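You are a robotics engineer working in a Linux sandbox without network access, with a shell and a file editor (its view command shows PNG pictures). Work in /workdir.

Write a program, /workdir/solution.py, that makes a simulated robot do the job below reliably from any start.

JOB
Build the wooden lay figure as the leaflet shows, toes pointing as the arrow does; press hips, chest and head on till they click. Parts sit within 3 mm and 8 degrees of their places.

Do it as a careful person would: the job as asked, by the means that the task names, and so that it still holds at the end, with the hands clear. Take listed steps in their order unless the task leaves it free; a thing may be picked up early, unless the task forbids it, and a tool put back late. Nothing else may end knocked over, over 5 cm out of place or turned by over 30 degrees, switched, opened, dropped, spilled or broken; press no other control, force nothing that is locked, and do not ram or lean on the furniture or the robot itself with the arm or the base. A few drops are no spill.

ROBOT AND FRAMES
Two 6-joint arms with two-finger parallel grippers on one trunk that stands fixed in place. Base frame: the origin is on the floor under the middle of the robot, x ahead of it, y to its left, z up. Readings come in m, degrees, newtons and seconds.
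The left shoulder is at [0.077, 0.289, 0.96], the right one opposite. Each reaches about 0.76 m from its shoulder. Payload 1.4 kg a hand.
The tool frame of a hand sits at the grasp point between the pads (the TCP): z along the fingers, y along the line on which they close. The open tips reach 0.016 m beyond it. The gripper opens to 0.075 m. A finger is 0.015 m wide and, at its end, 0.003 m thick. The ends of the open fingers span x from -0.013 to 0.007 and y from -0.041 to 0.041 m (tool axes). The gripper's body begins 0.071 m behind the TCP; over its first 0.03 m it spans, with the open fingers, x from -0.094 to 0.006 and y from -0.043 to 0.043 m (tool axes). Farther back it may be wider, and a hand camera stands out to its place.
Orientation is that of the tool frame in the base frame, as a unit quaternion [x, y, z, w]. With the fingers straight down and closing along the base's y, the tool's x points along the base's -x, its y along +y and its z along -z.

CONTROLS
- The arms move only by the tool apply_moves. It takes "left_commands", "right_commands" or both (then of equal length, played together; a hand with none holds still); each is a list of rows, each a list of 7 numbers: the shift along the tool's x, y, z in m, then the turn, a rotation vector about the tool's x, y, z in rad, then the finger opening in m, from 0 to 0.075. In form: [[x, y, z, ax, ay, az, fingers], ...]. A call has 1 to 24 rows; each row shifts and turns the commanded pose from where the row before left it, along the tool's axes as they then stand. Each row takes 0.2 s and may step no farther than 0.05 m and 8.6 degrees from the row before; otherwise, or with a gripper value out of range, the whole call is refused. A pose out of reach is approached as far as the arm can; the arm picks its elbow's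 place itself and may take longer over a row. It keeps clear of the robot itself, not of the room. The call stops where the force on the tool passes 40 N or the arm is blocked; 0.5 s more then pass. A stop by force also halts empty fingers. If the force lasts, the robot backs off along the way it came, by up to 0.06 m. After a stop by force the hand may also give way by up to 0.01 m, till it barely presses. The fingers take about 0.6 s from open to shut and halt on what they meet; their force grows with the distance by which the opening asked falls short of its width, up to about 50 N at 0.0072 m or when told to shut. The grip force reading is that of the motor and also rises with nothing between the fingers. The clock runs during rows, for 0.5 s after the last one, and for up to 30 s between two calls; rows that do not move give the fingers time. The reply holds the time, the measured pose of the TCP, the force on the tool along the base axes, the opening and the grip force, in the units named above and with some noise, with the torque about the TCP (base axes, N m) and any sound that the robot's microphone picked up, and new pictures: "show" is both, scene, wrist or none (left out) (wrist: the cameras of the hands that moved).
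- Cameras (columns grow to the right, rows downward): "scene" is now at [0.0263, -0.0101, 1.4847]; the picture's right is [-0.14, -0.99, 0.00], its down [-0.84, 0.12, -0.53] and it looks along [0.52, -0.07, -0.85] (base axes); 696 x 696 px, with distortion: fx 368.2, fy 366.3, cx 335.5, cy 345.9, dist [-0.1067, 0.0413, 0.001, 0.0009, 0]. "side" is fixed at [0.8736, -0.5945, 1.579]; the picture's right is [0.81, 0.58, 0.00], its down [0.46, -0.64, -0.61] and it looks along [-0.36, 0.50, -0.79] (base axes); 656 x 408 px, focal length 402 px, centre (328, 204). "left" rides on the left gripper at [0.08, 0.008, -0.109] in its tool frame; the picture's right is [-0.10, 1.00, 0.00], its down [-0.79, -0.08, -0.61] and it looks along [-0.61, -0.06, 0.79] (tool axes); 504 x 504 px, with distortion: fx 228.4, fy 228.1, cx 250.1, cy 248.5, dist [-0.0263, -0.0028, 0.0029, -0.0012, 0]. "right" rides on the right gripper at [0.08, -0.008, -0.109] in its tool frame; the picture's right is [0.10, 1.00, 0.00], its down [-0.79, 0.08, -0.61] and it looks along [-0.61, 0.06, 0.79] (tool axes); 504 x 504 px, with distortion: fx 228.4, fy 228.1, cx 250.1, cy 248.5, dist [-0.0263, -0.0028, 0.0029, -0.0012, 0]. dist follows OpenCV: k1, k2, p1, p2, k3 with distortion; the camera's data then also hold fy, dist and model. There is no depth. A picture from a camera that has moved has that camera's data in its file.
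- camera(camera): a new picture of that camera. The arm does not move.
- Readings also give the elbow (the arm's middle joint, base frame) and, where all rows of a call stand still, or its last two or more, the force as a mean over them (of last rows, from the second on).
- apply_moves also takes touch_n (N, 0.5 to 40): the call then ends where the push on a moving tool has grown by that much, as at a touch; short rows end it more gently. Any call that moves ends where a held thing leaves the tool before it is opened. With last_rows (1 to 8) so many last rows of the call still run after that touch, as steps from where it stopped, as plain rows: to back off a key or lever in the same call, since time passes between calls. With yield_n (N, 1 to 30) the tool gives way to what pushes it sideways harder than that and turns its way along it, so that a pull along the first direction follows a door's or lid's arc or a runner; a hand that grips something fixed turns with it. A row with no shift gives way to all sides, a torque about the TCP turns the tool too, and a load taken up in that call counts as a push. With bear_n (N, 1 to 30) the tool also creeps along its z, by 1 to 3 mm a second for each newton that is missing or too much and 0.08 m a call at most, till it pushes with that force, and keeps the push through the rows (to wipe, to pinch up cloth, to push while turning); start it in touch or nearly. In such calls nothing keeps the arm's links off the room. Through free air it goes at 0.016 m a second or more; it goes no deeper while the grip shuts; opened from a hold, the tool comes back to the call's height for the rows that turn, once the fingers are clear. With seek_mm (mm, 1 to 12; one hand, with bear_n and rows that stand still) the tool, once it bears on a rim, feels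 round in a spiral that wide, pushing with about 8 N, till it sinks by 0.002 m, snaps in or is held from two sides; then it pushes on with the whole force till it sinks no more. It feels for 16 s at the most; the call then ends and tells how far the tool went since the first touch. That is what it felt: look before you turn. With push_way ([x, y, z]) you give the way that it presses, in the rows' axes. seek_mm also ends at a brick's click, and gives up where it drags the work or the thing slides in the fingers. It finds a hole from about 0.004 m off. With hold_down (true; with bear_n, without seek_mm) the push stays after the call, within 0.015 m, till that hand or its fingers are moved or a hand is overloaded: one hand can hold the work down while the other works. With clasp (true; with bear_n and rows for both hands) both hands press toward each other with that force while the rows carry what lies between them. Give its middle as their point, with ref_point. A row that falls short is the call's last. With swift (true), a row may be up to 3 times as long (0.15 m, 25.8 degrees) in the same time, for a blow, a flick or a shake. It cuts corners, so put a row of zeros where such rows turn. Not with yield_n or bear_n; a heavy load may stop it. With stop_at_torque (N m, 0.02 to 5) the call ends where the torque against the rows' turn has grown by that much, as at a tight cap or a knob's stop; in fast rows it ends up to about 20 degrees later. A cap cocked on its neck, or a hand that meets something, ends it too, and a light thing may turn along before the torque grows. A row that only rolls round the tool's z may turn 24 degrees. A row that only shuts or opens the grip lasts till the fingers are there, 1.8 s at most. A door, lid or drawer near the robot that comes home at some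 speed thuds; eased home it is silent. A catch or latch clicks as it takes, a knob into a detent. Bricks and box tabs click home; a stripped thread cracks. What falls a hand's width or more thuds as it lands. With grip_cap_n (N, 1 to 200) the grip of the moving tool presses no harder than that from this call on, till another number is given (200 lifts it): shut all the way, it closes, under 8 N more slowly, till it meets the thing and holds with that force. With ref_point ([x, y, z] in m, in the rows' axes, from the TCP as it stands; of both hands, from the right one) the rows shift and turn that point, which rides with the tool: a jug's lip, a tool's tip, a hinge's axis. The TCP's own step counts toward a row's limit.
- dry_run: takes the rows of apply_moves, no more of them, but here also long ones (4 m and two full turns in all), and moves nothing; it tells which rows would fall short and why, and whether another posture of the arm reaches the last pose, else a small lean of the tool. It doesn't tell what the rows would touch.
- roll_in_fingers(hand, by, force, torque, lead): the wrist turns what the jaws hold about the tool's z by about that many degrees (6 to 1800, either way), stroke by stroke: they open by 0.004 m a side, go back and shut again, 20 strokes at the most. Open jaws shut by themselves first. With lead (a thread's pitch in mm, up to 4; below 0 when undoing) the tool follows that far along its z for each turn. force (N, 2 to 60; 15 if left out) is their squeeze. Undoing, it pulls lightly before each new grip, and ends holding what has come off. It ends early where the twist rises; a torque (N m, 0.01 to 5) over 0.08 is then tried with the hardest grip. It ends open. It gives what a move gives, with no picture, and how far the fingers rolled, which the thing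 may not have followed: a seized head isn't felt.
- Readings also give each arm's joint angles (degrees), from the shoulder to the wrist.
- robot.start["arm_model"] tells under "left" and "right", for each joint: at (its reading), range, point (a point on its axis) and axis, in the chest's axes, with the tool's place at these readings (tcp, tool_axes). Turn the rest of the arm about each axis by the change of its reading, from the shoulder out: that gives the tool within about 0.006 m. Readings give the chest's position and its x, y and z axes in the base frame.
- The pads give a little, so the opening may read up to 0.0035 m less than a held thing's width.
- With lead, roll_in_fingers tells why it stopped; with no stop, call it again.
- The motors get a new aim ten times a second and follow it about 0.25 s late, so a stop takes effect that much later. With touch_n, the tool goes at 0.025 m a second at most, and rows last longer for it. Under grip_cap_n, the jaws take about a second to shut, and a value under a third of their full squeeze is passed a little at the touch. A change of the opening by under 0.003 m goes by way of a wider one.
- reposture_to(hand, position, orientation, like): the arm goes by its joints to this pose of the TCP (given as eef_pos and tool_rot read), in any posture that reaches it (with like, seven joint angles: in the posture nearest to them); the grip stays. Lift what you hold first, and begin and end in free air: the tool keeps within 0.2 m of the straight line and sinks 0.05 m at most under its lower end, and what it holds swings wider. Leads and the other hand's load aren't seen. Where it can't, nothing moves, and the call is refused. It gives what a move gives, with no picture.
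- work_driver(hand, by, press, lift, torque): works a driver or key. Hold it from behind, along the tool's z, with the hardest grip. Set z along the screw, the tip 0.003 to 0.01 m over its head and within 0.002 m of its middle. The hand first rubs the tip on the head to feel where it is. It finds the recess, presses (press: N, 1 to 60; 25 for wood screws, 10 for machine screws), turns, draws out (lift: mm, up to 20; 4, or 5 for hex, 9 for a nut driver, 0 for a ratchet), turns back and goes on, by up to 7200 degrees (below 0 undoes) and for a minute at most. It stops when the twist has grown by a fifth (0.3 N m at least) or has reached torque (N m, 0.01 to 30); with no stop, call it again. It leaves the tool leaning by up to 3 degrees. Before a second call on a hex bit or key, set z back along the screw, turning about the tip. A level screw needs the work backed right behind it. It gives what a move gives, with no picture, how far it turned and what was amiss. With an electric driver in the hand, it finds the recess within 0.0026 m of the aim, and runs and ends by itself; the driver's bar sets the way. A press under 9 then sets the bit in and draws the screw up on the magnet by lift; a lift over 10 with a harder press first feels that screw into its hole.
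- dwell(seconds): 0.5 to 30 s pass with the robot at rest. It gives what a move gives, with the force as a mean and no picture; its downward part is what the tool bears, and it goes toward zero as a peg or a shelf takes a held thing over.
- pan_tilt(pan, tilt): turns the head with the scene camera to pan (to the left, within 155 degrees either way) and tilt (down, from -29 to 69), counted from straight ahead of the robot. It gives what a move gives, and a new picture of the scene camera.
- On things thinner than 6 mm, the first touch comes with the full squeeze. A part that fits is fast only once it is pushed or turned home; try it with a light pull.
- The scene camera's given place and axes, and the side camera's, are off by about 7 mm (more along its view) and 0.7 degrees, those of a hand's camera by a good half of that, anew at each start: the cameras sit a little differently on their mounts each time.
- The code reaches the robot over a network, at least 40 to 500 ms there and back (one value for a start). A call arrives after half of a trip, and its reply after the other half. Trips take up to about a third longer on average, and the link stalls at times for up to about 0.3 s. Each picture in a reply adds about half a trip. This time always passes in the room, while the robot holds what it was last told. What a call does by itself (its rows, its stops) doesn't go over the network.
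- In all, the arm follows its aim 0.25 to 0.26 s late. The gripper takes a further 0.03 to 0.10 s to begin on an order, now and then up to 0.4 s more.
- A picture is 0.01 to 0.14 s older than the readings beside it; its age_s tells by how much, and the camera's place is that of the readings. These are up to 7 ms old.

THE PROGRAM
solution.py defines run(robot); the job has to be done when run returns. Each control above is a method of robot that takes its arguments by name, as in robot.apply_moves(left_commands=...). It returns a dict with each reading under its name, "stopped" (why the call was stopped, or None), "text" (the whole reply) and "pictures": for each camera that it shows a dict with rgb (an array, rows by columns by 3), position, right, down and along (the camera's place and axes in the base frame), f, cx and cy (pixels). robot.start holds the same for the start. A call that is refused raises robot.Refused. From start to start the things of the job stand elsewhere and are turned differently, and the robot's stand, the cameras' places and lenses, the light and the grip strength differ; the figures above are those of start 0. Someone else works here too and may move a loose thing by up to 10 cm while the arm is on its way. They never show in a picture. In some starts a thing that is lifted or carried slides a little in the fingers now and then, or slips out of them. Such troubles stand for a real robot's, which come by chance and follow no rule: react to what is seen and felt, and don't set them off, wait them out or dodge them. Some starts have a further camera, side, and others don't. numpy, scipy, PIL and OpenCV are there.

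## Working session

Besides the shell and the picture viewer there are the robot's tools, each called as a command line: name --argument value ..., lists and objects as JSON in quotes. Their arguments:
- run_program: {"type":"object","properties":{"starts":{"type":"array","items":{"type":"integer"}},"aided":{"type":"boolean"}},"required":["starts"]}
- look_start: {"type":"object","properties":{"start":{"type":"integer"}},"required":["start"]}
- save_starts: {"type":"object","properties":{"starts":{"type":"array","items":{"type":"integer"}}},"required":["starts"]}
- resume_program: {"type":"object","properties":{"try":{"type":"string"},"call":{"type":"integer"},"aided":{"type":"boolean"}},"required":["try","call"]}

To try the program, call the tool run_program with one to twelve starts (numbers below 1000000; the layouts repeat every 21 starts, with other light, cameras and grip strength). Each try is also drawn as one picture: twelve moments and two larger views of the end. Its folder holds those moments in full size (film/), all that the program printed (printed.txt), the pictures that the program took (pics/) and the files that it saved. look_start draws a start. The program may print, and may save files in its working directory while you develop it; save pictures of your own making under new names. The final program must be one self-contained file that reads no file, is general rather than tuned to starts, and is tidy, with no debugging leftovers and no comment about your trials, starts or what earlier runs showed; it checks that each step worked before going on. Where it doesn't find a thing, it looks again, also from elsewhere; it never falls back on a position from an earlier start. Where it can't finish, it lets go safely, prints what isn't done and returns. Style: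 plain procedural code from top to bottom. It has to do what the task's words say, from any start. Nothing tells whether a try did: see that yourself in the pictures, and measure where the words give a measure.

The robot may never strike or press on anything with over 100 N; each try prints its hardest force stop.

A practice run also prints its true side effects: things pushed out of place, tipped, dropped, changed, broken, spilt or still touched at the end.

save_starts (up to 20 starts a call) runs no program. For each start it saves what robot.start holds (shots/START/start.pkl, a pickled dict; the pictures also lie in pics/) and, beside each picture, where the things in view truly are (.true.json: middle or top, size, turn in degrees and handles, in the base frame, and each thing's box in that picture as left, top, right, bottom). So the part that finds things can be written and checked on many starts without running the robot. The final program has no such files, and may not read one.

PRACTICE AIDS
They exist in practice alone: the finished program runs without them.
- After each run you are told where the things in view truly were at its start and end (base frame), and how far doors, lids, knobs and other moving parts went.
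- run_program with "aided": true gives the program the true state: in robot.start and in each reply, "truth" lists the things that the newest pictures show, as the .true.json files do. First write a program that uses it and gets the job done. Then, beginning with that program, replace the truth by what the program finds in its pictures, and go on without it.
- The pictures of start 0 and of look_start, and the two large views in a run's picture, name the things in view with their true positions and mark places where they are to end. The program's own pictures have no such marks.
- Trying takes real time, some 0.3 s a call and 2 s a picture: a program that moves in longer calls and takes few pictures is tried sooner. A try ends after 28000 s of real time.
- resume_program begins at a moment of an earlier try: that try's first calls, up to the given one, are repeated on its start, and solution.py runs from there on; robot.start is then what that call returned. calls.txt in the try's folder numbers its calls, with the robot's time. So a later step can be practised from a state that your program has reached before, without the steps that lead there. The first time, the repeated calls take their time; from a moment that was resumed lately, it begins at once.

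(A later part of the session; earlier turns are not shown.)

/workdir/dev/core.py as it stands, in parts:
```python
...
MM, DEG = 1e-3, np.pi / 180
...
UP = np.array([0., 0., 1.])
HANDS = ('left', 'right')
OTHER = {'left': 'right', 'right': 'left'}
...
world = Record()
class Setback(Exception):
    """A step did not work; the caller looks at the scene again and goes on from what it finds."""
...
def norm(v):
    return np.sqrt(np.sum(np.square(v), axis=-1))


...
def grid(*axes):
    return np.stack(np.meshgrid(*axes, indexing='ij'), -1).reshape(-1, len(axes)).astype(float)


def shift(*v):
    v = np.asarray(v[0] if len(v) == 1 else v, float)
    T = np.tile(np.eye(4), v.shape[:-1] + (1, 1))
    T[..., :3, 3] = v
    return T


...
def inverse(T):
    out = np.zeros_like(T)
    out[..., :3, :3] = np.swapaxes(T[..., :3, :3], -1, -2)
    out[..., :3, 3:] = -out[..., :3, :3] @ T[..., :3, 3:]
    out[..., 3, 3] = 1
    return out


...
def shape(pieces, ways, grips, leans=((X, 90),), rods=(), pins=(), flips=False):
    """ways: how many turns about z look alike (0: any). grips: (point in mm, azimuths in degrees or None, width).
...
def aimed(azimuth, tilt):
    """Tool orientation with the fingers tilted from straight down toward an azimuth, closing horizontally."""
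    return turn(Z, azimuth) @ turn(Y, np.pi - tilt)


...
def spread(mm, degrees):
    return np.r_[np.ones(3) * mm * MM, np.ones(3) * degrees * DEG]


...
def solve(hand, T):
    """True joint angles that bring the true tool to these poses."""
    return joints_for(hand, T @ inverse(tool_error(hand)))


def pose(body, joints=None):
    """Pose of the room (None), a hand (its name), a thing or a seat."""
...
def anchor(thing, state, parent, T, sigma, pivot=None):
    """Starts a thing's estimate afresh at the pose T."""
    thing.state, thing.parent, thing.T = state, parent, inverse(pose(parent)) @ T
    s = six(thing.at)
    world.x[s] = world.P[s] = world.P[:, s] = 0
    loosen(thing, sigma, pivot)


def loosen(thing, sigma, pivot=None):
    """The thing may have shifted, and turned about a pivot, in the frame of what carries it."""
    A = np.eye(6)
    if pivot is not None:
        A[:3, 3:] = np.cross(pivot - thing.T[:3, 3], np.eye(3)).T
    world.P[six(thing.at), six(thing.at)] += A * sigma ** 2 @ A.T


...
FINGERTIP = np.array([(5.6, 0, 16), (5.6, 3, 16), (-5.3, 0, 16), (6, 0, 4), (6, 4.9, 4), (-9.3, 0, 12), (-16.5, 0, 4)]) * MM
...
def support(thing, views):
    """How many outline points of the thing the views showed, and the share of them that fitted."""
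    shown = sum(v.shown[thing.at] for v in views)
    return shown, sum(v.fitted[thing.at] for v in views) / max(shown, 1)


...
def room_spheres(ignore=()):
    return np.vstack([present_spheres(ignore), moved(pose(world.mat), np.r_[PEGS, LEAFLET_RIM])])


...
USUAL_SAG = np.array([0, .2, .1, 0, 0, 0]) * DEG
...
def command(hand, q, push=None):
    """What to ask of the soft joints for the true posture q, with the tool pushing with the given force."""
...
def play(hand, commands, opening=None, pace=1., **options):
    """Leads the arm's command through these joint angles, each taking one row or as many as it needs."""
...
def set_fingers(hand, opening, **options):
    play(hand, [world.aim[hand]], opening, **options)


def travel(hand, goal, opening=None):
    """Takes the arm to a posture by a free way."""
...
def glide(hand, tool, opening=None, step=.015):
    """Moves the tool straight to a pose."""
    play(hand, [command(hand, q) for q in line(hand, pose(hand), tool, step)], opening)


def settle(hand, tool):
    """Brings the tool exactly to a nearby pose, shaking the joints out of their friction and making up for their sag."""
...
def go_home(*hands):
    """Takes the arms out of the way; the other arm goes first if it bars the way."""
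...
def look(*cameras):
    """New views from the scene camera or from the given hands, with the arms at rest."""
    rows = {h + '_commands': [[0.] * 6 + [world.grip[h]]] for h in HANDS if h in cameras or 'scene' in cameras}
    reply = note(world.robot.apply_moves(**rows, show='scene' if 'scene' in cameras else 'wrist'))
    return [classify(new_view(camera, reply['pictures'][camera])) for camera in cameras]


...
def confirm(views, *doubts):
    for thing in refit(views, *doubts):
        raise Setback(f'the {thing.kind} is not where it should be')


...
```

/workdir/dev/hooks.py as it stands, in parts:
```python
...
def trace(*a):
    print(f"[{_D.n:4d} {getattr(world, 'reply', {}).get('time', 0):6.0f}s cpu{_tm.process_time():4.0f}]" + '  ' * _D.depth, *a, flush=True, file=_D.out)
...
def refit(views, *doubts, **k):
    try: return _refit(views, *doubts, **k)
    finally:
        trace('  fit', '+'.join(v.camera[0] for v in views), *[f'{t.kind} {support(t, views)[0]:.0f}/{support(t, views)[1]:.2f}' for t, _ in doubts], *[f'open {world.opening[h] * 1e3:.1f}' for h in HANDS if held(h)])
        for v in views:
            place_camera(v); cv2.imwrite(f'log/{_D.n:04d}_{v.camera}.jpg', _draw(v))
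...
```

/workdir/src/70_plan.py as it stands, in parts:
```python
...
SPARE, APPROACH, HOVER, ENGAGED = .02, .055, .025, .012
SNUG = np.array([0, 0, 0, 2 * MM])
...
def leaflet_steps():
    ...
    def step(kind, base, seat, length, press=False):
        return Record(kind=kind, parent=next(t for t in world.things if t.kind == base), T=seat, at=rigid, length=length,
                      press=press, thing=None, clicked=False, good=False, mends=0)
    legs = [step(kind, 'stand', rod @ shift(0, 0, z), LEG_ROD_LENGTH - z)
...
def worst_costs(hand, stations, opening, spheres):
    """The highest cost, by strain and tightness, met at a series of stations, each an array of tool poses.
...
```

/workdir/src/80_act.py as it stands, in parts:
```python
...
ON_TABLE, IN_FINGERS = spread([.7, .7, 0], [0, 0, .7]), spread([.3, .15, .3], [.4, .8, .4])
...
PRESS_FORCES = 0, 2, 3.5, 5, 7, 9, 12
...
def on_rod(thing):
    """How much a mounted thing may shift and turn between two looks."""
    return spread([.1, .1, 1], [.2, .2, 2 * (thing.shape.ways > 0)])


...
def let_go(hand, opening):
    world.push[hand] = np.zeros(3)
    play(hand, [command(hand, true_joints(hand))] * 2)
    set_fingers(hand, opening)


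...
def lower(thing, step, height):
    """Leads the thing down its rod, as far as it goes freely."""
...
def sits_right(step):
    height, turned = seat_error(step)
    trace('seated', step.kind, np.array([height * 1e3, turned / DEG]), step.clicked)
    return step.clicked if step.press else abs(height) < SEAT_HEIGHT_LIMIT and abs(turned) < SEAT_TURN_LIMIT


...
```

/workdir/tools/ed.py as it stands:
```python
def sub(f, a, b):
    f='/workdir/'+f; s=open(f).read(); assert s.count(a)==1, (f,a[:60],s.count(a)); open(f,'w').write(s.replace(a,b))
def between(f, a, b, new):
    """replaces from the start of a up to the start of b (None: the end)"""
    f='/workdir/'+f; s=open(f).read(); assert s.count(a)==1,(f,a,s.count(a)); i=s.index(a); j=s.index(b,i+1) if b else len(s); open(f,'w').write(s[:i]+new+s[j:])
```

```bash
cd /workdir; cat src/80_act.py src/90_run.py; cat dev/hooks.py; cat dev/x1.py; cat dev/aid.py
```

```text
# ---------------------------------------------------------------------------------------------------- handling

ON_TABLE, IN_FINGERS = spread([.7, .7, 0], [0, 0, .7]), spread([.3, .15, .3], [.4, .8, .4])
STAND_WEIGHT = 5.5
PRESS_FORCES = 0, 2, 3.5, 5, 7, 9, 12
ALLWAY = False
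SEAT_HEIGHT_LIMIT, SEAT_TURN_LIMIT = 2.5 * MM, 4 * DEG


def on_rod(thing):
    """How much a mounted thing may shift and turn between two looks."""
    return spread([.1, .1, 1], [.2, .2, 2 * (thing.shape.ways > 0)])


def grasp_of(thing):
    """The pose of the tool that holds a thing, in the thing's frame."""
    return inverse(pose(thing)) @ pose(thing.parent)


def grip(thing, move, *doubts):
    """Closes the fingers on a thing, looking at it twice on the way."""
    hand = move.hand
    thing.failed_grips.append((hand, pose(thing) @ move.take))
    travel(hand, solve(hand, pose(thing) @ move.take @ shift(0, 0, -APPROACH)), move.opening)
    if abs(world.grip[hand] - move.opening) > MM:
        set_fingers(hand, move.opening)
    confirm(look(hand), *doubts)
    glide(hand, pose(thing) @ move.take @ shift(0, 0, -.006))
    refit(look(hand), *doubts)
    settle(hand, pose(thing) @ move.take)
    set_fingers(hand, move.width)
    set_fingers(hand, 0)
    if not max(move.width - .006, .0015) < world.opening[hand] < move.width + .004:
        raise Setback(f'the fingers did not shut on the {thing.kind}')
    miss = shift((inverse(pose(hand)) @ pose(thing) @ move.take)[:3, 3] * [1, 0, 1])
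    anchor(thing, 'held', hand, pose(hand) @ miss @ inverse(move.hold), spread([1, .6, 1], 3), PADS[0])
    thing.width = move.width


def pick(thing, move):
    hand = move.hand
    go_home(OTHER[hand])
    grip(thing, move, (thing, ON_TABLE))
    world.push[hand] = UP * STAND_WEIGHT * (thing.kind == 'stand')
    glide(hand, shift(UP * .03) @ pose(hand), step=.008)
    refit(look(hand), (thing, IN_FINGERS))
    thing.failed_grips.pop()


def let_go(hand, opening):
    world.push[hand] = np.zeros(3)
    play(hand, [command(hand, true_joints(hand))] * 2)
    set_fingers(hand, opening)


def put_down(thing, rest):
    hand, turns, opening = thing.parent, alike(thing.shape), thing.width + SPARE
    goal = rest @ turns[pick_costs(hand, thing, rest, turns @ grasp_of(thing), opening).argmin()]
    travel(hand, solve(hand, shift(UP * .03) @ goal @ grasp_of(thing)))
    refit(look(hand), (thing, IN_FINGERS))
    glide(hand, shift(UP * .004) @ goal @ grasp_of(thing), step=.008)
    world.push[hand] = np.zeros(3)
    play(hand, command(hand, solve(hand, shift(UP * -.003) @ goal @ grasp_of(thing))) + .5 * SHAKE[4:])
    let_go(hand, opening)
    set_loose(thing, shift((pose(thing) - goal)[:3, 3] * [1, 1, 0]) @ goal, 2, 4)
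    glide(hand, pose(hand) @ shift(0, 0, -APPROACH))
    refit(look(hand), (thing, ON_TABLE))


# ---------------------------------------------------------------------------------------------------- threading

def tool_at(thing, step, height):
    """The tool pose that holds the thing this far above its seat."""
    return pose(step) @ shift(0, 0, height) @ thing.turned @ grasp_of(thing)


def mouth(thing, step):
    """Where the mouth of the held thing's bore is, counted from its seat."""
    return (inverse(pose(step)) @ pose(thing) @ inverse(thing.turned))[:3, 3]


def watch(thing, step, way):
    """Sets the free hand where its camera sees the rod's tip from the side, clear of the other arm's way."""
    hand, watcher = thing.parent, OTHER[thing.parent]
    tip, row = pose(step) @ shift(0, 0, step.length), pose(world.things[0])[:3, X]
    F = true_frames(hand, solve(hand, tool_at(thing, step, step.length)))
    across = unit(np.cross(tip[:3, Z], tip[:3, 3] - apply(F[-1], LENS[hand])))

    def preference(directions, distances):
        in_line = np.exp(-np.square((directions @ np.cross(UP, row)) / .25))
        return 12 * distances - 6 * abs(directions @ across) + 2 * abs(directions[:, Z] + .3) + 2 * in_line
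    spheres = np.vstack([room_spheres(), arm_at(hand, way, thing.width)])
    screens = [(F[-1], piece) for piece in hand_pieces(hand, thing.width)] + [(F[i], piece) for i, piece in ARM_PIECES]
    travel(watcher, viewpoint(watcher, apply(tip, grid([0], [0], [-.011, -.003])), preference, spheres, screens), WIDEST)


def enter(thing, step):
    """Brings the bore over the rod and feels it on to the rod's tip."""
    hand, depth = thing.parent, min(.014, step.length + MM)
    for _ in range(16):
        confirm(look(*HANDS), (thing, IN_FINGERS), (world.things[0], ON_TABLE))
        aside, height = norm(mouth(thing, step)[:2]), mouth(thing, step)[Z] - step.length
        trace('mouth', mouth(thing, step) * 1e3 - [0, 0, step.length * 1e3])
        if height < -.35 * depth and aside < .002:
            return
        if height < .001:
            glide(hand, shift(pose(step)[:3, Z] * (.006 - height)) @ pose(hand))
        if height < .001 or height > .009 or aside > .002:
            settle(hand, tool_at(thing, step, step.length + .005))
            continue
        fade = np.r_[np.ones(12), .5, 0, 0][:, None]
        circle = turn(Z, np.arange(15) * 75 * DEG)[:, :3, X] * fade * 1.2 * MM @ pose(step)[:3, :3].T
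        tools = shift(circle) @ np.array([tool_at(thing, step, step.length + z) for z in np.linspace(.003, -depth, 15)])
        shakes = .45 * SHAKE[0] * fade * np.resize([1, 1, -1, -1], 15)[:, None]
        play(hand, [command(hand, q) for q in solve(hand, tools)] + shakes)
    raise Setback(f'the {thing.kind} did not find its rod')


def lower(thing, step, height):
    """Leads the thing down its rod, as far as it goes freely."""
    while (goal := max(height, mouth(thing, step)[Z] - .03)) < mouth(thing, step)[Z] - .002:
        glide(thing.parent, tool_at(thing, step, goal), step=.008)
        trace('  lower', goal * 1e3, mouth(thing, step) * 1e3, world.reply[thing.parent + '_contact_force'])
        if goal == height or mouth(thing, step)[Z] > goal + .008:
            return


def press(step):
    """Presses on top of the trunk with the fingertips, astride the pin if there is one, till a joint clicks."""
    thing, stand = step.thing, world.things[0]
    opening = 0 if thing.kind == 'head' else .013
    top = shift(UP * thing.shape.pieces[0][1][:, Z].max())
    azimuth, tilt = grid(np.arange(0, 360, 15) * DEG, np.arange(10, 65, 5) * DEG).T
    tools = top @ aimed(azimuth, tilt) @ shift(-FINGERTIP[0] * [1, 0, 1])
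    stations = [pose(step) @ shift(UP * z) @ tools for z in (.006, .025)]
    costs = np.array([worst_costs(h, stations, opening, room_spheres() - SNUG) + 2 * tilt ** 2
                      + 10 * norm((pose(h) - stations[1])[:, :3, 3]) for h in HANDS])
    if not np.isfinite(costs.min()):
        raise Setback(f'no hand can press on the {thing.kind}')
    i, k = np.unravel_index(costs.argmin(), costs.shape)
    hand, tool = HANDS[i], tools[k]
    go_home(OTHER[hand])
    travel(hand, solve(hand, stations[1][k]), opening + 1e-6)
    confirm(look(hand), (thing, on_rod(thing)), (stand, ON_TABLE))
    settle(hand, pose(step) @ shift(UP * .006) @ tool)
    heard = len(world.sounds)
    for force in PRESS_FORCES:
        world.push[hand] = -UP * force
        play(hand, [command(hand, solve(hand, pose(step) @ shift(UP * -.001) @ tool))] * 3)
        trace('press', force, (inverse(pose(step)) @ pose(hand) @ inverse(tool))[:3, 3] * 1e3, world.reply[hand + '_contact_force'])
        if world.sounds[heard:] and world.sounds[-1] != 'pop' and not ALLWAY:
            break
    world.push[hand] = np.zeros(3)
    glide(hand, shift(UP * .025) @ pose(hand), step=.005)
    refit(look(hand), (thing, on_rod(thing)), (stand, ON_TABLE))


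def seat(thing, step, height):
    """Takes a thing that is on its rod down to this height, lets go and sees whether it sits right."""
    hand, stand = thing.parent, world.things[0]
    try:
        press(thing, step) if step.press else lower(thing, step, height)
    except Setback as reason:
        print(reason)
    let_go(hand, thing.width + SPARE / 2)
    anchor(thing, 'mounted', step, pose(step), spread([.3, .3, 1], [.7, .7, 4 * (thing.shape.ways > 0)]))
    step.thing = thing
    loosen(stand, spread([3, 3, 0], [0, 0, 3]))
    glide(hand, pose(hand) @ shift(0, 0, -.04))
    views = look(*HANDS)
    step.good = not refit(views, (thing, on_rod(thing)), (stand, ON_TABLE)) and support(thing, views)[0] > 14 \
        and sits_right(step) and thing.kind != 'hand'


def seat_error(step):
    """How far a mounted thing sits above its seat, and how far it is turned on it."""
    T = inverse(pose(step)) @ pose(step.thing)
    return T[Z, 3], heading(T[:2, X]) * (step.thing.shape.ways > 0)


def sits_right(step):
    height, turned = seat_error(step)
    trace('seated', step.kind, np.array([height * 1e3, turned / DEG]), step.clicked)
    return step.clicked if step.press else abs(height) < SEAT_HEIGHT_LIMIT and abs(turned) < SEAT_TURN_LIMIT


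def thread(thing, step):
    hand, turns = thing.parent, alike(thing.shape)
    costs, drops = thread_costs(hand, thing, step, turns @ grasp_of(thing), thing.width)
    if not np.isfinite(costs.min()):
        raise Setback(f'the {thing.kind} is held too awkwardly')
    thing.turned, drop = turns[costs.argmin()], drops[costs.argmin()]
    last = tool_at(thing, step, drop)
    way = solve(hand, np.array([tool_at(thing, step, step.length + HOVER), last, last @ shift(0, 0, -.04)]))
    travel(hand, way[0])
    watch(thing, step, way)
    world.clicked = False
    enter(thing, step)
    seat(thing, step, drop)


def inspect(step):
    """Looks closely at a mounted thing, with one camera from the side and one from as far along its rod as may be."""
    thing, stand, axis = step.thing, world.things[0], pose(step)[:3, Z]
    probes, hiders = apply(pose(thing), thing.shape.middle)[None], present_spheres([thing])
    near = 'left' if axis[Y] + probes[0, Y] > 0 else 'right'
    go_home(*HANDS)
    for hand, steep in (near, thing.shape.ways > 0), (OTHER[near], False):
        spheres = np.vstack([room_spheres(), arm_at(OTHER[hand], true_joints(OTHER[hand]), WIDEST)])
        travel(hand, viewpoint(hand, probes, lambda d, r: 25 * r + 5 * abs(np.arccos(-d @ axis) - (0 if steep else 1.3)),
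                               spheres, hiders=hiders[hiders[:, 3] > .004]), WIDEST)
    misfits = refit(look(*HANDS), (thing, 2 * on_rod(thing)), (stand, ON_TABLE))
    if misfits:
        raise Setback(f'the {misfits[0].kind} is not where it should be')
    step.good = sits_right(step)


def mend(step):
    """Grips a mounted thing once more, to turn it straight or to press it home."""
    thing, best = step.thing, Record(cost=np.inf)
    spheres = np.vstack([room_spheres([thing]), moved(pose(thing), thing.shape.spheres) - SNUG]) - SNUG
    for hand, g in [(hand, g) for g in grips_of(thing) for hand in HANDS if g.takes is g.holds]:
        holds, opening = g.holds.reshape(-1, 4, 4), g.width + SPARE * .6
        now = pose(thing) @ holds
        stations = [now, pose(step) @ holds] + [now @ shift(0, 0, -z) for z in (APPROACH / 2, APPROACH)]
        cost = worst_costs(hand, stations, opening, spheres) + shunned(thing, hand, holds)
        cost += step.press * (2 * np.arccos(-holds[:, Z, Z].clip(-1, 1))) ** 2
        if cost.min() < best.cost:
            best = Record(cost=cost.min(), hand=hand, width=g.width, opening=opening, take=holds[cost.argmin()],
                          hold=holds[cost.argmin()], rest=None)
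    step.mends += 1
    if not np.isfinite(best.cost):
        raise Setback(f'the mounted {thing.kind} cannot be gripped')
    go_home(OTHER[best.hand])
    grip(thing, best, (thing, on_rod(thing)), (world.things[0], ON_TABLE))
    thing.turned, world.clicked = np.eye(4), False
    play(best.hand, command(best.hand, solve(best.hand, tool_at(thing, step, mouth(thing, step)[Z]))) + .5 * SHAKE[4:])
    seat(thing, step, 0)


# ---------------------------------------------------------------------------------------------------- the job

def place_stand():
    stand = world.things[0]
    spots = grid(np.arange(.38, .54, .01), np.arange(-.12, .121, .01), [MAT_TOP])
    spheres = room_spheres([stand])
    room = (norm(spots[:, None, :2] - spheres[:, :2]) - spheres[:, 3]).min(1) - .062
    cost = np.where(on_mat(spots, -.068) & (room > .008), .1 * np.exp(-room / .02) + norm(spots[:, :2] - [.42, 0]), np.inf)
    rests = [shift(spots[cost.argmin()]) @ turn(Z, yaw * DEG) for yaw in (-90, 90)]
    moves = [plan_move(stand, lambda hand, g: pick_costs(hand, stand, rest, g.holds, g.opening).min(0)) for rest in rests]
    k = np.argmin([move.cost for move in moves])
    trace('stand to', rests[k][:3, 3], cost.min(), moves[k].cost)
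    pick(stand, moves[k])
    put_down(stand, rests[k])


def run(robot):
    world.robot, world.joints, world.opening, world.random = robot, {}, {}, np.random.default_rng(0)
    world.sag, world.clicked = {h: USUAL_SAG for h in HANDS}, False
    start_estimate()
    note(robot.start)
    world.aim, world.grip, world.push = dict(world.joints), {h: WIDEST for h in HANDS}, {h: np.zeros(3) for h in HANDS}
    world.tint = {camera: np.ones(3) for camera in MOUNTS}
    world.mount = {h: inverse(read_pose(robot.start, h)) @ camera_pose(robot.start['pictures'][h]) for h in HANDS}
    world.steps = leaflet_steps()
    survey()
    place_stand()
    build()


def build():
    while any(step.thing is None for step in world.steps):
        kind = next(step.kind for step in world.steps if step.thing is None)
        thing, step, move = plan_step([step for step in world.steps if step.kind == kind and step.thing is None])
        pick(thing, move)
        if move.rest is not None:
            put_down(thing, move.rest)
            continue
        thread(thing, step)
        while not step.good and step.mends < 2:
            try:
                inspect(step)
                if not step.good:
                    mend(step)
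            except Setback:
                step.mends += 1
    for hand in HANDS:
        go_home(hand)


# ==== development hooks (not part of the final program) ====
import pickle as _pk, time as _tm, os as _os, sys as _sys, traceback as _tb
cv2.setNumThreads(1)
np.set_printoptions(precision=2, suppress=True, linewidth=220, legacy='1.25')
_D = Record(n=0, depth=0, save=True, t0=_tm.time(), snap=0, out=_sys.stdout)
def trace(*a):
    print(f"[{_D.n:4d} {getattr(world, 'reply', {}).get('time', 0):6.0f}s cpu{_tm.process_time():4.0f}]" + '  ' * _D.depth, *a, flush=True, file=_D.out)
class _Logged:
    def __init__(s, robot):
        s.robot, s.start, s.Refused = robot, robot.start, robot.Refused; _os.makedirs('log', exist_ok=True); s.keep('start', {}, robot.start)
    def keep(s, name, kw, r):
        if not _D.save: return
        e = {k: v for k, v in r.items() if k != 'pictures'}
        e['pictures'] = {c: dict(p, rgb=cv2.imencode('.png', np.ascontiguousarray(p['rgb'], np.uint8))[1]) for c, p in (r.get('pictures') or {}).items() if c != 'side'}
        _pk.dump((name, kw, e), open(f'log/{_D.n:04d}.pkl', 'wb'))
    def __getattr__(s, name):
        def call(**kw):
            r = getattr(s.robot, name)(**kw); _D.n += 1; s.keep(name, kw, r)
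            snd = [l for l in r.get('text', '').split('\n') if 'sound' in l or 'heard' in l]
            if snd or r.get('stopped'): trace('   ', snd, r.get('stopped'))
            return r
        return call
def _snapshot(name, args):
    if _D.save:
        _pk.dump(({k: v for k, v in vars(world).items() if k not in ('robot', 'reply')}, args), open(f'log/{_D.n:04d}_{name}.snap', 'wb'))
def _say(a):
    if hasattr(a, 'kind') and hasattr(a, 'state'): return f'{a.kind}@{np.round(pose(a)[:3, 3], 3).tolist()}' + (f' lean{np.degrees(np.arccos(np.clip(pose(a)[2, 2], -1, 1))):.0f}')
    if hasattr(a, 'hold'): return f"{a.hand} cost {a.cost:.1f} tilt {np.degrees(np.arccos(np.clip(-a.hold[2, 2], -1, 1))):.0f}" + (' REST' if a.rest is not None else '')
    if hasattr(a, 'length'): return f'{a.kind} seat {np.round(pose(a)[:3, 3], 3).tolist()}'
    return a if isinstance(a, str) else ''
def _wrap(name):
    f = globals()[name]
    def g(*a, **k):
        trace(name, *[_say(x) for x in a]); _snapshot(name, a); _D.depth += 1
        try: return f(*a, **k)
        except Setback as e: trace('SETBACK', e); raise
        finally: _D.depth -= 1
    globals()[name] = g
for _n in ('survey', 'place_stand', 'pick', 'put_down', 'thread', 'recover', 'search', 'mend', 'inspect', 'seat'):
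    if _n in globals(): _wrap(_n)
def _draw(v, k=1.5):
    im = cv2.resize((255 * (v.rgb[..., ::-1] / 255.) ** .7).astype(np.uint8), None, fx=k, fy=k, interpolation=cv2.INTER_CUBIC)
    for f in features(v) + fingertips(v):
        for p in np.round(((f.pixels + .5) * k - .5) * 16).astype(np.int32): cv2.circle(im, (int(p[0]), int(p[1])), 9, (0, 255, 0) if f.material is not None else (255, 0, 255), -1, cv2.LINE_AA, 4)
    return im[::-1, ::-1] if v.camera != 'scene' else im
_refit = refit
def refit(views, *doubts, **k):
    try: return _refit(views, *doubts, **k)
    finally:
        trace('  fit', '+'.join(v.camera[0] for v in views), *[f'{t.kind} {support(t, views)[0]:.0f}/{support(t, views)[1]:.2f}' for t, _ in doubts], *[f'open {world.opening[h] * 1e3:.1f}' for h in HANDS if held(h)])
        for v in views:
            place_camera(v); cv2.imwrite(f'log/{_D.n:04d}_{v.camera}.jpg', _draw(v))
_survey = survey
def survey():
    _survey(); trace(*[_say(t) if t.state != 'lost' else t.kind + ' LOST' for t in world.things])
    for h in HANDS: trace(h, world.x[six(OFFSETS[h])] / DEG, world.x[six(TOOLS[h])][:3] * 1e3)
_run = run
def run(robot):
    if _D.save: _os.makedirs('log', exist_ok=True); _D.out = open('log/trace.txt', 'w')
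    try: _run(_Logged(robot))
    except Exception as e: _tb.print_exc(file=_D.out); print('EXC', repr(e)[:150])
    import resource; trace('end; real', round(_tm.time() - _D.t0), 'MB', resource.getrusage(resource.RUSAGE_SELF).ru_maxrss // 1024)
def tilts():
    for t in world.things[1:5]:
        if t.state == 'mounted' and t.kind != 'waist': loosen(t, spread([.3, .3, 1], [3, 3, 2]))
    refit(look(*HANDS), (world.things[0], ON_TABLE))
    trace('   ', *[f'{t.kind} {difference(inverse(pose(t.parent)) @ pose(t), np.eye(4))[2:] / spread(1, 1)[2:]}' for t in world.things[1:5] if t.state == 'mounted' and t.kind != 'waist'])
def seat(thing, step, height):
    world.sounds = []; hand = thing.parent; hips = world.things[1]; st = hips.parent
    note(world.robot.start); world.aim[hand] = world.joints[hand]
    g = grasp_of(thing); g = shift(0, 0, .0437) @ thing.turned @ g
    let_go(hand, .013); anchor(thing, 'mounted', step, pose(step), spread([.3, .3, 1], [.7, .7, 2])); step.thing = thing
    glide(hand, shift(UP * .025) @ pose(hand)); tilts()
    def say(w, grasp): trace(w, difference(inverse(pose(st)) @ pose(hand) @ inverse(grasp), np.eye(4)) / spread(1, 1), world.reply[hand + '_contact_force'])
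    # A: by the neck pin
    settle(hand, pose(hips) @ g); set_fingers(hand, 0, grip_cap_n=15); trace('open', world.opening[hand]); tilts(); grasp = inverse(pose(hips)) @ pose(hand)
    for force in 0, 0, 2, 4, 6, 9, 12, 15:
        world.push[hand] = -UP * force
        for _ in range(2):
            goal = solve(hand, pose(st) @ grasp); play(hand, command(hand, goal) + .3 * SHAKE[6:])
            world.sag[hand] = world.sag[hand] + .5 * (true_joints(hand) - goal)
        say(f'neck {force}', grasp); tilts()
        if world.sounds: break
    let_go(hand, .013); world.sag[hand] = USUAL_SAG; glide(hand, shift(UP * .025) @ pose(hand)); tilts()
    go_home('left')
    if not world.sounds or world.sounds[-1] == 'pop':
        world.sounds = []
        tool = shift(UP * .012) @ aimed(270 * DEG, 70 * DEG) @ shift(-PADS[0])
        travel(hand, solve(hand, pose(st) @ tool @ shift(0, 0, -.06))); set_fingers(hand, WIDEST); tilts()
        glide(hand, pose(st) @ tool); settle(hand, pose(hips) @ tool); tilts(); set_fingers(hand, 0, grip_cap_n=15); trace('open', world.opening[hand]); tilts()
        grasp = inverse(pose(hips)) @ pose(hand)
        for force in 0, 2, 4, 6, 9, 12, 16:
            world.push[hand] = -UP * force
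            play(hand, command(hand, solve(hand, pose(st) @ grasp)) + .3 * SHAKE[6:]); say(f'press {force}', grasp)
            if world.sounds: break
        let_go(hand, WIDEST); glide(hand, pose(hand) @ shift(0, 0, -.06)); tilts()
    travel(hand, solve(hand, shift(UP * .025) @ pose(st) @ g)); set_fingers(hand, .013); tilts(); down = pose(hips) @ g; settle(hand, down); n = len(world.sounds)
    for mm in range(2, 22):
        play(hand, [command(hand, solve(hand, down @ shift(0, mm * MM, 0)))] * 2)
        trace('side', mm, (inverse(down) @ pose(hand))[:3, 3] * 1e3, world.reply[hand + '_contact_force'], (world.aim[hand] - world.joints[hand]) / DEG)
        if len(world.sounds) > n: break
    tilts(); glide(hand, down); glide(hand, shift(UP * .025) @ down); tilts()
def build(): pass
_KIND={'figure stand':'stand','waist ball':'waist','wooden foot':'foot','wooden shin':'shin','knee ball':'knee','wooden thigh':'thigh','wooden upper arm':'upper arm','wooden forearm':'forearm','wooden hand':'hand'}
_survey2=survey
def survey():
    _survey2()
    TT=[]
    for t in world.robot.start['truth']:
        k=_KIND[t['name']]; T=on_plane(t['centre'][0],t['centre'][1],t['yaw']*DEG,t['foot_top_z'][0]); TT.append((k,T@shift(0,.009,0) if k=='foot' else T))
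    M=np.array([apply(pose(t),t.shape.middle) for t in present()])
    for t in world.things:
        if t.kind in [k for k,_ in TT]: t.state='lost'
    for k,T in TT:
        d=M-apply(T,SHAPES[k].middle); d=d[norm(d[:,:2]).argmin()]*[1,1,0]
        set_loose(next(t for t in world.things if t.kind==k and t.state=='lost'),shift(d if norm(d)<.025 else 0*d)@T,3,3)
_ps=place_stand
def place_stand():
    T=pose(world.things[0])
    if norm(T[:2,3]-[.43,0])>.07 or abs(T[0,0])>.45: _ps()
```

View /workdir/start0/pics/000_scene.png

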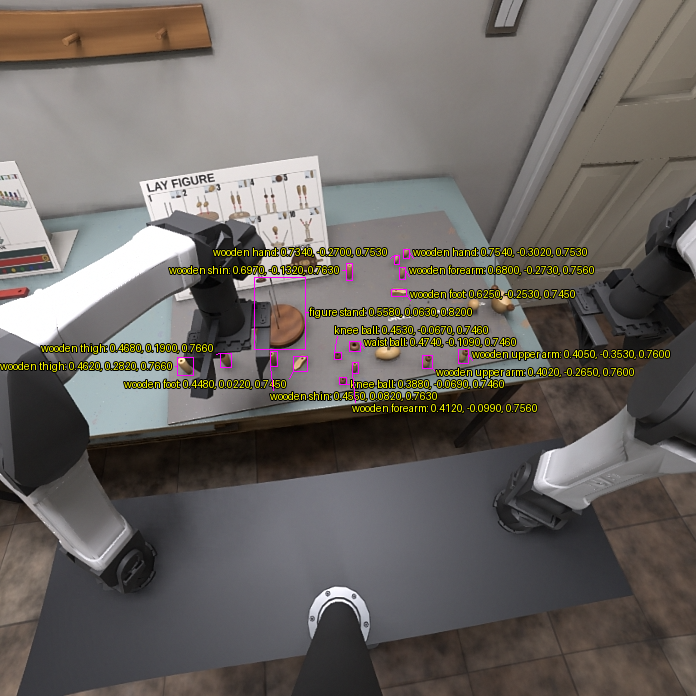

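```bash
cd /workdir; ls runs runs/014_start0 | head -100; cat tools/resume.py tools/build.py tools/tr.sh tools/show.py tools/ed.py; ls dev view
```

```text
runs:
002_start0
003_start0
004_start0
004_start13
004_start4
005_start0
006_start0
007_start0
007_start5
008_start0
008_start5
009_start15
009_start4
009_start5
010_start15
010_start4
010_start5
011_start1
011_start10
011_start12
011_start14
011_start16
011_start2
011_start3
011_start6
011_start7
011_start8
012_start0
012_start15
012_start4
012_start5
012_start9
013_start0
013_start15
013_start4
013_start9
014_start0
015_start0
016_start0
017_start0
018_start0

runs/014_start0:
calls.txt
film
film.png
log
pics
printed.txt
solution.py
# python tools/resume.py RUN SNAP [extra.py]: builds a dev solution.py that goes on from a snapshot
import sys,glob,base64,zlib,subprocess,os
f=sorted(glob.glob(f'/workdir/runs/{sys.argv[1]}/log/{sys.argv[2]}*.snap'))[0]; n=int(os.path.basename(f)[:4]); name=os.path.basename(f)[5:-5]
open('/tmp/resume_extra.py','w').write(f'''
import base64 as _b64, zlib as _zl
def _run(robot):
    w, args = _pk.loads(_zl.decompress(_b64.b64decode({base64.b64encode(zlib.compress(open(f,'rb').read()))!r})))
    vars(world).update(w); world.robot = robot; world.reply = robot.start; _D.n = {n}
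    for t in world.things: t.shape = SHAPES[t.kind]
    if 'upgrade' in globals(): upgrade()
    _resume({name!r}, args)
def _resume(name, args):
    if name not in ('pick', 'search'):
        try: globals()[name](*args)
        except Setback as e:
            if 'recover' not in globals(): raise
            recover()
    build()
''')
subprocess.run(['python','/workdir/tools/build.py','dev']+sys.argv[3:]+['/tmp/resume_extra.py']); print('call',n,name)
import glob,sys,re
src=''.join(open(f).read() for f in sorted(glob.glob('/workdir/src/*.py'))).rstrip()+'\n'
open('/workdir/dev/core.py','w').write(src+'\n\ndef trace(*a): print(*a)\n')
open('/workdir/dev/full.py','w').write(src+open('/workdir/dev/hooks.py').read())
if 'dev' in sys.argv: open('/workdir/solution.py','w').write(src+open('/workdir/dev/hooks.py').read()+''.join(open(f).read() for f in sys.argv[2:]))
if 'final' in sys.argv: open('/workdir/solution.py','w').write(re.sub(r'(?m)^ *trace\(.*\)\n','',src))
#!/bin/bash
# tools/tr.sh RUN [grep -v pattern] : compact trace
for d in /workdir/runs/$1*; do echo "== $(basename $d)"; grep -Ev "${2:- fit | settle | lower |mouth }" $d/log/trace.txt | sed -E 's/ cpu *[0-9]+//; s/ +/ /g' | cut -c1-${W:-150} | tail -${N:-200}; done
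# python tools/show.py COLS SCALE crop(x0,y0,x1,y1|-) run:call[,call..] ...
import sys,glob,cv2; sys.path.insert(0,'/workdir/tools'); from mont import mont
cols,scale,box=int(sys.argv[1]),float(sys.argv[2]),sys.argv[3]; ims=[]
for a in sys.argv[4:]:
    run,calls=a.split(':')
    for c in calls.split(','):
        lo,hi=(map(int,c.split('-')) if '-' in c else (int(c),int(c)))
        for n in range(lo,hi+1):
            for f in sorted(glob.glob((f'/workdir/runs/{run}' if run!='rp' else '/tmp/rp')+f'/log/{n:04d}_*.jpg')):
                im=cv2.imread(f)
                if box!='-': x0,y0,x1,y1=map(int,box.split(',')); im=im[y0:y1,x0:x1].copy()
                cv2.putText(im,run[-7:]+' '+f.split('/')[-1][:-4],(3,14),0,.45,(0,255,255),1); ims.append(im)
mont(ims,cols,'/workdir/view/a.png',scale)
def sub(f, a, b):
    f='/workdir/'+f; s=open(f).read(); assert s.count(a)==1, (f,a[:60],s.count(a)); open(f,'w').write(s.replace(a,b))
def between(f, a, b, new):
    """replaces from the start of a up to the start of b (None: the end)"""
    f='/workdir/'+f; s=open(f).read(); assert s.count(a)==1,(f,a,s.count(a)); i=s.index(a); j=s.index(b,i+1) if b else len(s); open(f,'w').write(s[:i]+new+s[j:])
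dev:
__pycache__
aid.py
cal0.pkl
cal0b.pkl
cal1.py
cal2.py
cal3.py
col1.py
collect.py
core.py
cu.py
dry.py
fit1.pkl
fit1.py
fit1v.py
fit2.py
fr1.py
fr2.py
fr3.py
full.py
hooks.py
kin.py
lib0.py
lk.py
log
looks.pkl
mats.pkl
mksnap.py
off.py
pv.py
rect1.py
replay.py
t1.py
t10.py
t11.py
t12.py
t13.py
t2.py
t20.py
t21.py
t22.py
t23.py
t24.py
t25.py
t26.py
t27.py
t3.py
t30.py
t31.py
t4.py
t5.py
t6.py
t7.py
t8.py
t9.py
vis0.py
x1.py

view:
a.png
b.png
c.png
leaf.png
m0.png
m1.png
m2.png
```

View /workdir/view/leaf.png

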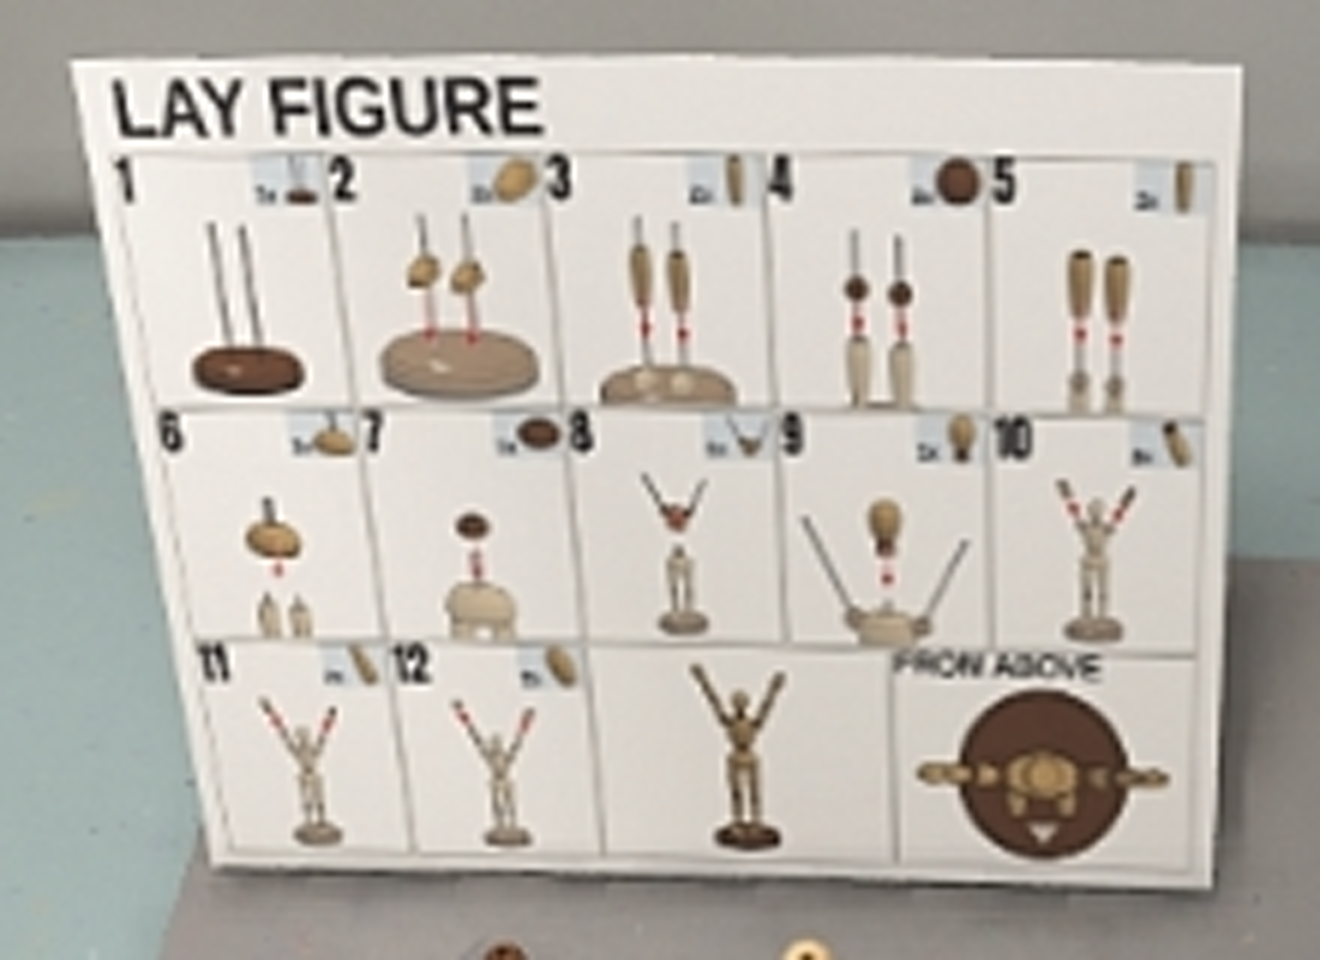

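```bash
cd /workdir; tail -60 runs/018_start0/log/trace.txt | cut -c1-200; echo; tail -40 runs/017_start0/log/trace.txt | cut -c1-200
```

```text
[ 372    805s cpu   2]   fit l+r stand 0/0.00
[ 372    805s cpu   2]     hips [ 0.74 -6.3  -0.06 -0.47] chest [-0.22 -0.65  0.    1.01]
[ 373    809s cpu   2]     settle [ 1.82 -1.36  4.74]
[ 374    811s cpu   2]     settle [-1.07  0.2   2.59]
[ 375    814s cpu   2]     settle [-0.27  0.71 -0.68]
[ 376    815s cpu   2] open 0.0042
[ 377    816s cpu   2]   fit l+r stand 0/0.00
[ 377    816s cpu   2]     hips [ 0.98 -6.56  0.22 -0.68] chest [-0.06 -0.39  0.    1.42]
[ 379    820s cpu   2] neck 0 [-0.99 -0.06  0.95 -0.01  0.27 -0.01] [-1.6, -1.2, -0.4]
[ 380    821s cpu   3]   fit l+r stand 0/0.00
[ 380    821s cpu   3]     hips [ 0.75 -0.69  0.07  0.03] chest [0.06 0.05 0.05 1.69]
[ 382    826s cpu   3] neck 0 [ 0.04 -0.99  0.65 -0.1  -0.03 -0.05] [-1.1, -0.8, 0.0]
[ 383    827s cpu   3]   fit l+r stand 0/0.00
[ 383    827s cpu   3]     hips [0.71 0.28 0.35 0.74] chest [-0.01 -0.38 -0.22  1.6 ]
[ 385    832s cpu   3] neck 2 [ 0.01 -0.73  0.25 -0.1  -0.11  0.08] [0.6, -0.3, 2.7]
[ 386    832s cpu   4]   fit l+r stand 0/0.00
[ 386    832s cpu   4]     hips [0.71 0.35 0.4  0.84] chest [-0.04 -0.46 -0.3   1.42]
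[ 388    837s cpu   4] neck 4 [ 0.39  0.54  0.06  0.07 -0.04  0.09] [-1.3, -1.4, 3.7]
[ 389    838s cpu   4]   fit l+r stand 0/0.00
[ 389    838s cpu   4]     hips [ 0.68 -0.06  0.63  0.76] chest [-0.06 -0.35 -0.51  1.6 ]
[ 391    842s cpu   4] neck 6 [ 0.37  0.54  0.13  0.01 -0.18 -0.11] [-0.6, -1.1, 6.2]
[ 392    843s cpu   5]   fit l+r stand 0/0.00
[ 392    843s cpu   5]     hips [0.58 0.16 0.72 0.66] chest [-0.12 -0.49 -0.53  1.76]
[ 394    848s cpu   5] neck 9 [ 0.23  0.6  -0.75  0.17 -0.03 -0.13] [-0.3, -1.1, 7.9]
[ 395    849s cpu   5]   fit l+r stand 0/0.00
[ 395    849s cpu   5]     hips [0.46 0.17 0.8  0.73] chest [-0.09 -0.35 -0.65  1.77]
[ 397    853s cpu   5] neck 12 [-0.98  0.54 -1.54  0.1   0.17 -0.09] [-1.3, 0.2, 10.6]
[ 398    854s cpu   6]   fit l+r stand 0/0.00
[ 398    854s cpu   6]     hips [0.45 0.63 0.84 0.62] chest [ 0.02 -0.18 -0.54  1.82]
[ 399    854s cpu   6]     [] stopped in row 7 (right hand): the arm was blocked; the commanded pose is now the measured one
Traceback (most recent call last):
  File "solution.py", line 1788, in run
    try: _run(_Logged(robot))
         ~~~~^^^^^^^^^^^^^^^^
  File "solution.py", line 1839, in _run
    _resume('seat', args)
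    ~~~~~~~^^^^^^^^^^^^^^
  File "solution.py", line 1842, in _resume
    try: globals()[name](*args)
         ~~~~~~~~~~~~~~~^^^^^^^
  File "solution.py", line 1808, in seat
    goal = solve(hand, pose(st) @ grasp); play(hand, command(hand, goal) + .3 * SHAKE[6:])
                                          ~~~~^^^^^^^^^^^^^^^^^^^^^^^^^^^^^^^^^^^^^^^^^^^^
  File "solution.py", line 1082, in play
    raise Setback(f'the {hand} arm was stopped: {reply["stopped"]}')
<run_path>.Setback: the right arm was stopped: stopped in row 7 (right hand): the arm was blocked; the commanded pose is now the measured one
[ 399    857s cpu   6] end; real 151 MB 141

[ 372    805s cpu   2]   fit l+r stand 0/0.00
[ 372    805s cpu   2]     hips [-0.5  -0.24  0.79 -6.27 -0.05 -0.46]
[ 372    805s cpu   2]     chest [ 0.04  0.13 -0.2  -0.61 -0.02  1.03]
[ 372    805s cpu   2] [inf inf inf inf inf inf inf inf inf inf inf inf inf inf inf inf inf inf inf inf]
[ 373    809s cpu   2] [ inf  inf  inf  inf  inf  inf  inf  inf  inf  inf  inf  inf  inf  inf 2.07 0.88 0.91 0.95 0.99 1.2 ]
[ 375    813s cpu   3]   fit l+r stand 0/0.00
[ 375    813s cpu   3]     hips [-0.49 -0.32  0.66 -5.65  0.06 -1.48]
[ 375    813s cpu   3]     chest [-0.26 -0.04 -0.36  2.6   0.53  0.14]
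[ 376    813s cpu   3]     ['heard: snap'] None
[ 377    818s cpu   3]     settle [-2.81  5.4   8.6 ]
[ 378    820s cpu   3]     settle [-0.73  3.83  7.  ]
[ 379    823s cpu   3]     settle [0.52 2.13 4.78]
[ 380    825s cpu   3]     settle [-0.67  0.55  0.41]
[ 381    826s cpu   3]   fit l+r stand 0/0.00
[ 381    826s cpu   3]     hips [ 0.05 -0.39  0.31  1.09  7.28 -1.16]
[ 381    826s cpu   3]     chest [-0.32 -0.01 -0.14  1.64  0.55  0.12]
[ 382    828s cpu   3] open 0.0002
[ 383    831s cpu   3]     settle [ -5.99  -0.73 -14.55]
[ 384    834s cpu   3]     settle [ -5.77  -1.45 -13.63]
[ 385    836s cpu   3]     settle [ -5.47  -2.51 -13.19]
[ 386    838s cpu   3]     settle [ -4.11  -4.25 -11.77]
[ 386    838s cpu   3] lift 0 [ -4.34   4.11 -11.58   2.13   1.91   0.05] [0.2, 1.2, -3.1]
[ 387    841s cpu   3] press 2 [ -4.31   5.14 -12.97   2.29   2.24  -0.08] [-1.5, 1.4, -0.5]
[ 391    845s cpu   4]   fit l+r stand 0/0.00
[ 391    845s cpu   4]     hips [ 0.42 -0.24  1.14  0.28  0.62 -2.13]
[ 391    845s cpu   4]     chest [-0.23  0.11  0.44  2.13 -0.9  -1.68]
[ 391    845s cpu   4] end; real 106 MB 141
```

```bash
cd /workdir; cp -r src /tmp/src_v3; cat > /tmp/e.py <<'EOF'
import sys; sys.path.insert(0,'/workdir/tools')
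from ed import *
sub('src/80_act.py',"ALLWAY = False\n","PRESS_SPOTS = {'hips': ((.013, .030), (.04, .026)), 'chest': ((.013, .0533), (.036, .051)), 'head': ((0, .046),)}\n")
between('src/80_act.py','def press(step):','def seat_error','''def open_joints():
    """How many of the parts that have to click are on but not fast, going by the sounds heard."""
    return sum(s.press and s.thing is not None for s in world.steps) - world.sounds.count('snap') + world.sounds.count('pop')


def figure_doubts():
    """How much the figure may have moved between two looks; a trunk with an open joint can sway."""
    sway = spread([.1, .1, .3], [2, .5, .5]) if open_joints() > 0 else spread(.02, .05)
    return [(world.things[0], ON_TABLE)] + [(s.thing, sway) for s in world.steps if s.press and s.thing]


def press(step):
    """Presses on top of a part with the fingertips, astride what stands on it, till a joint clicks."""
    kind, spheres = step.kind, room_spheres() - SNUG
    azimuth, tilt = grid(np.arange(0, 360, 15 if kind == 'head' else 90) * DEG, np.arange(10, 86, 5) * DEG).T
    for opening, top in PRESS_SPOTS[kind]:
        tools = shift(UP * top) @ aimed(azimuth, tilt) @ shift(-FINGERTIP[0] * [1, 0, 1])
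        stations = [pose(step.thing) @ shift(UP * .005) @ tools @ shift(0, 0, -z) for z in (0, .02, .04)]
        costs = np.array([worst_costs(h, stations, opening, spheres) + tilt ** 2 + 5 * np.cos(azimuth) ** 2 * (opening > 0)
                          + 5 * norm((pose(h) - stations[2])[:, :3, 3]) for h in HANDS])
        if np.isfinite(costs.min()):
            break
    else:
        raise Setback(f'no hand can press on the {kind}')
    i, k = np.unravel_index(costs.argmin(), costs.shape)
    hand, tool = HANDS[i], tools[k]
    trace('press with', hand, opening, azimuth[k] / DEG, tilt[k] / DEG, costs.min())
    go_home(OTHER[hand])
    travel(hand, solve(hand, stations[2][k]))
    set_fingers(hand, opening)
    confirm(look(hand), *figure_doubts())
    settle(hand, pose(step.thing) @ shift(UP * .005) @ tool @ shift(0, 0, -.02))
    refit(look(hand), *figure_doubts())
    settle(hand, pose(step.thing) @ shift(UP * .005) @ tool)
    snaps, touch = world.sounds.count('snap'), solve(hand, pose(step.thing) @ shift(UP * -.001) @ tool)
    for force in PRESS_FORCES:
        play(hand, [command(hand, touch, -UP * force)] * 3)
        trace('press', force, (inverse(pose(step)) @ pose(hand) @ inverse(tool))[:3, 3] * 1e3, world.reply[hand + '_contact_force'])
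        if world.sounds.count('snap') > snaps:
            break
    glide(hand, shift(UP * .008) @ pose(hand), step=.005)
    glide(hand, pose(hand) @ shift(0, 0, -.04))
    step.presses += 1
    for joint in [s for s in world.steps if s.press and s.thing and open_joints() <= 0]:
        anchor(joint.thing, 'mounted', joint, pose(joint), spread(.2, .5))
    refit(look(hand), *figure_doubts())


def seat(thing, step, height):
    """Takes a thing that is on its rod down to this height, lets go and sees whether it sits right."""
    hand = thing.parent
    lower(thing, step, height)
    let_go(hand, thing.width + SPARE / 2)
    anchor(thing, 'mounted', step, pose(step), spread([.3, .3, 1], [.7, .7, 4 * (thing.shape.ways > 0)]))
    step.thing = thing
    loosen(world.things[0], spread([3, 3, 0], [0, 0, 3]))
    glide(hand, pose(hand) @ shift(0, 0, -.04))
    views = look(*HANDS)
    step.good = not refit(views, (thing, on_rod(thing)), *figure_doubts()) and support(thing, views)[0] > 14 \\
        and sits_right(step) and thing.kind != 'hand'


''')
sub('src/80_act.py',"    trace('seated', step.kind, np.array([height * 1e3, turned / DEG]), step.clicked)\n    return step.clicked if step.press else abs(height)","    trace('seated', step.kind, np.array([height * 1e3, turned / DEG]))\n    return step.press or abs(height)")
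sub('src/80_act.py',"    world.clicked = False\n","")
sub('src/80_act.py',"thing.turned, world.clicked = np.eye(4), False","thing.turned = np.eye(4)")
sub('src/80_act.py',"confirm(look(*HANDS), (thing, IN_FINGERS), (world.things[0], ON_TABLE))","confirm(look(*HANDS), (thing, IN_FINGERS), *figure_doubts())")
sub('src/70_plan.py',"clicked=False, good","presses=0, good")
sub('src/90_run.py',"world.sag, world.clicked = {h: USUAL_SAG for h in HANDS}, False","world.sag, world.sounds = {h: USUAL_SAG for h in HANDS}, []")
sub('src/90_run.py',"""    while any(step.thing is None for step in world.steps):
""","""    while any(step.thing is None for step in world.steps) or open_joints() > 0:
        if open_joints() > 0:
            step = min((s for s in world.steps if s.press and s.thing), key=lambda s: s.presses)
            if step.presses > 4:
                return
            press(step)
            continue
""")
sub('dev/hooks.py',"'inspect', 'seat')","'inspect', 'seat', 'press')")
EOF
python /tmp/e.py; cat > dev/x2.py <<'EOF'
def upgrade():
    world.sounds = ['snap']
    for s in world.steps: s.presses = int(s.kind == 'hips')
EOF
ls runs/014_start0/log/*.snap | tail; python tools/resume.py 014_start0 0368 dev/x2.py; grep -n "^36[0-9]\|^ *36[0-9]" runs/014_start0/calls.txt | cut -c1-120
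```

```text
runs/014_start0/log/0326_thread.snap
runs/014_start0/log/0339_pick.snap
runs/014_start0/log/0352_thread.snap
runs/014_start0/log/0368_seat.snap
runs/014_start0/log/0373_pick.snap
runs/014_start0/log/0385_thread.snap
call 368 seat
360:360 761.4 s apply_moves
361:361 762.2 s apply_moves
362:362 763.6 s apply_moves
363:363 766.8 s apply_moves
364:364 769.2 s apply_moves
365:365 771.7 s apply_moves
366:366 772.5 s apply_moves
367:367 776.8 s apply_moves
368:368 777.6 s apply_moves
369:369 780.4 s apply_moves
```

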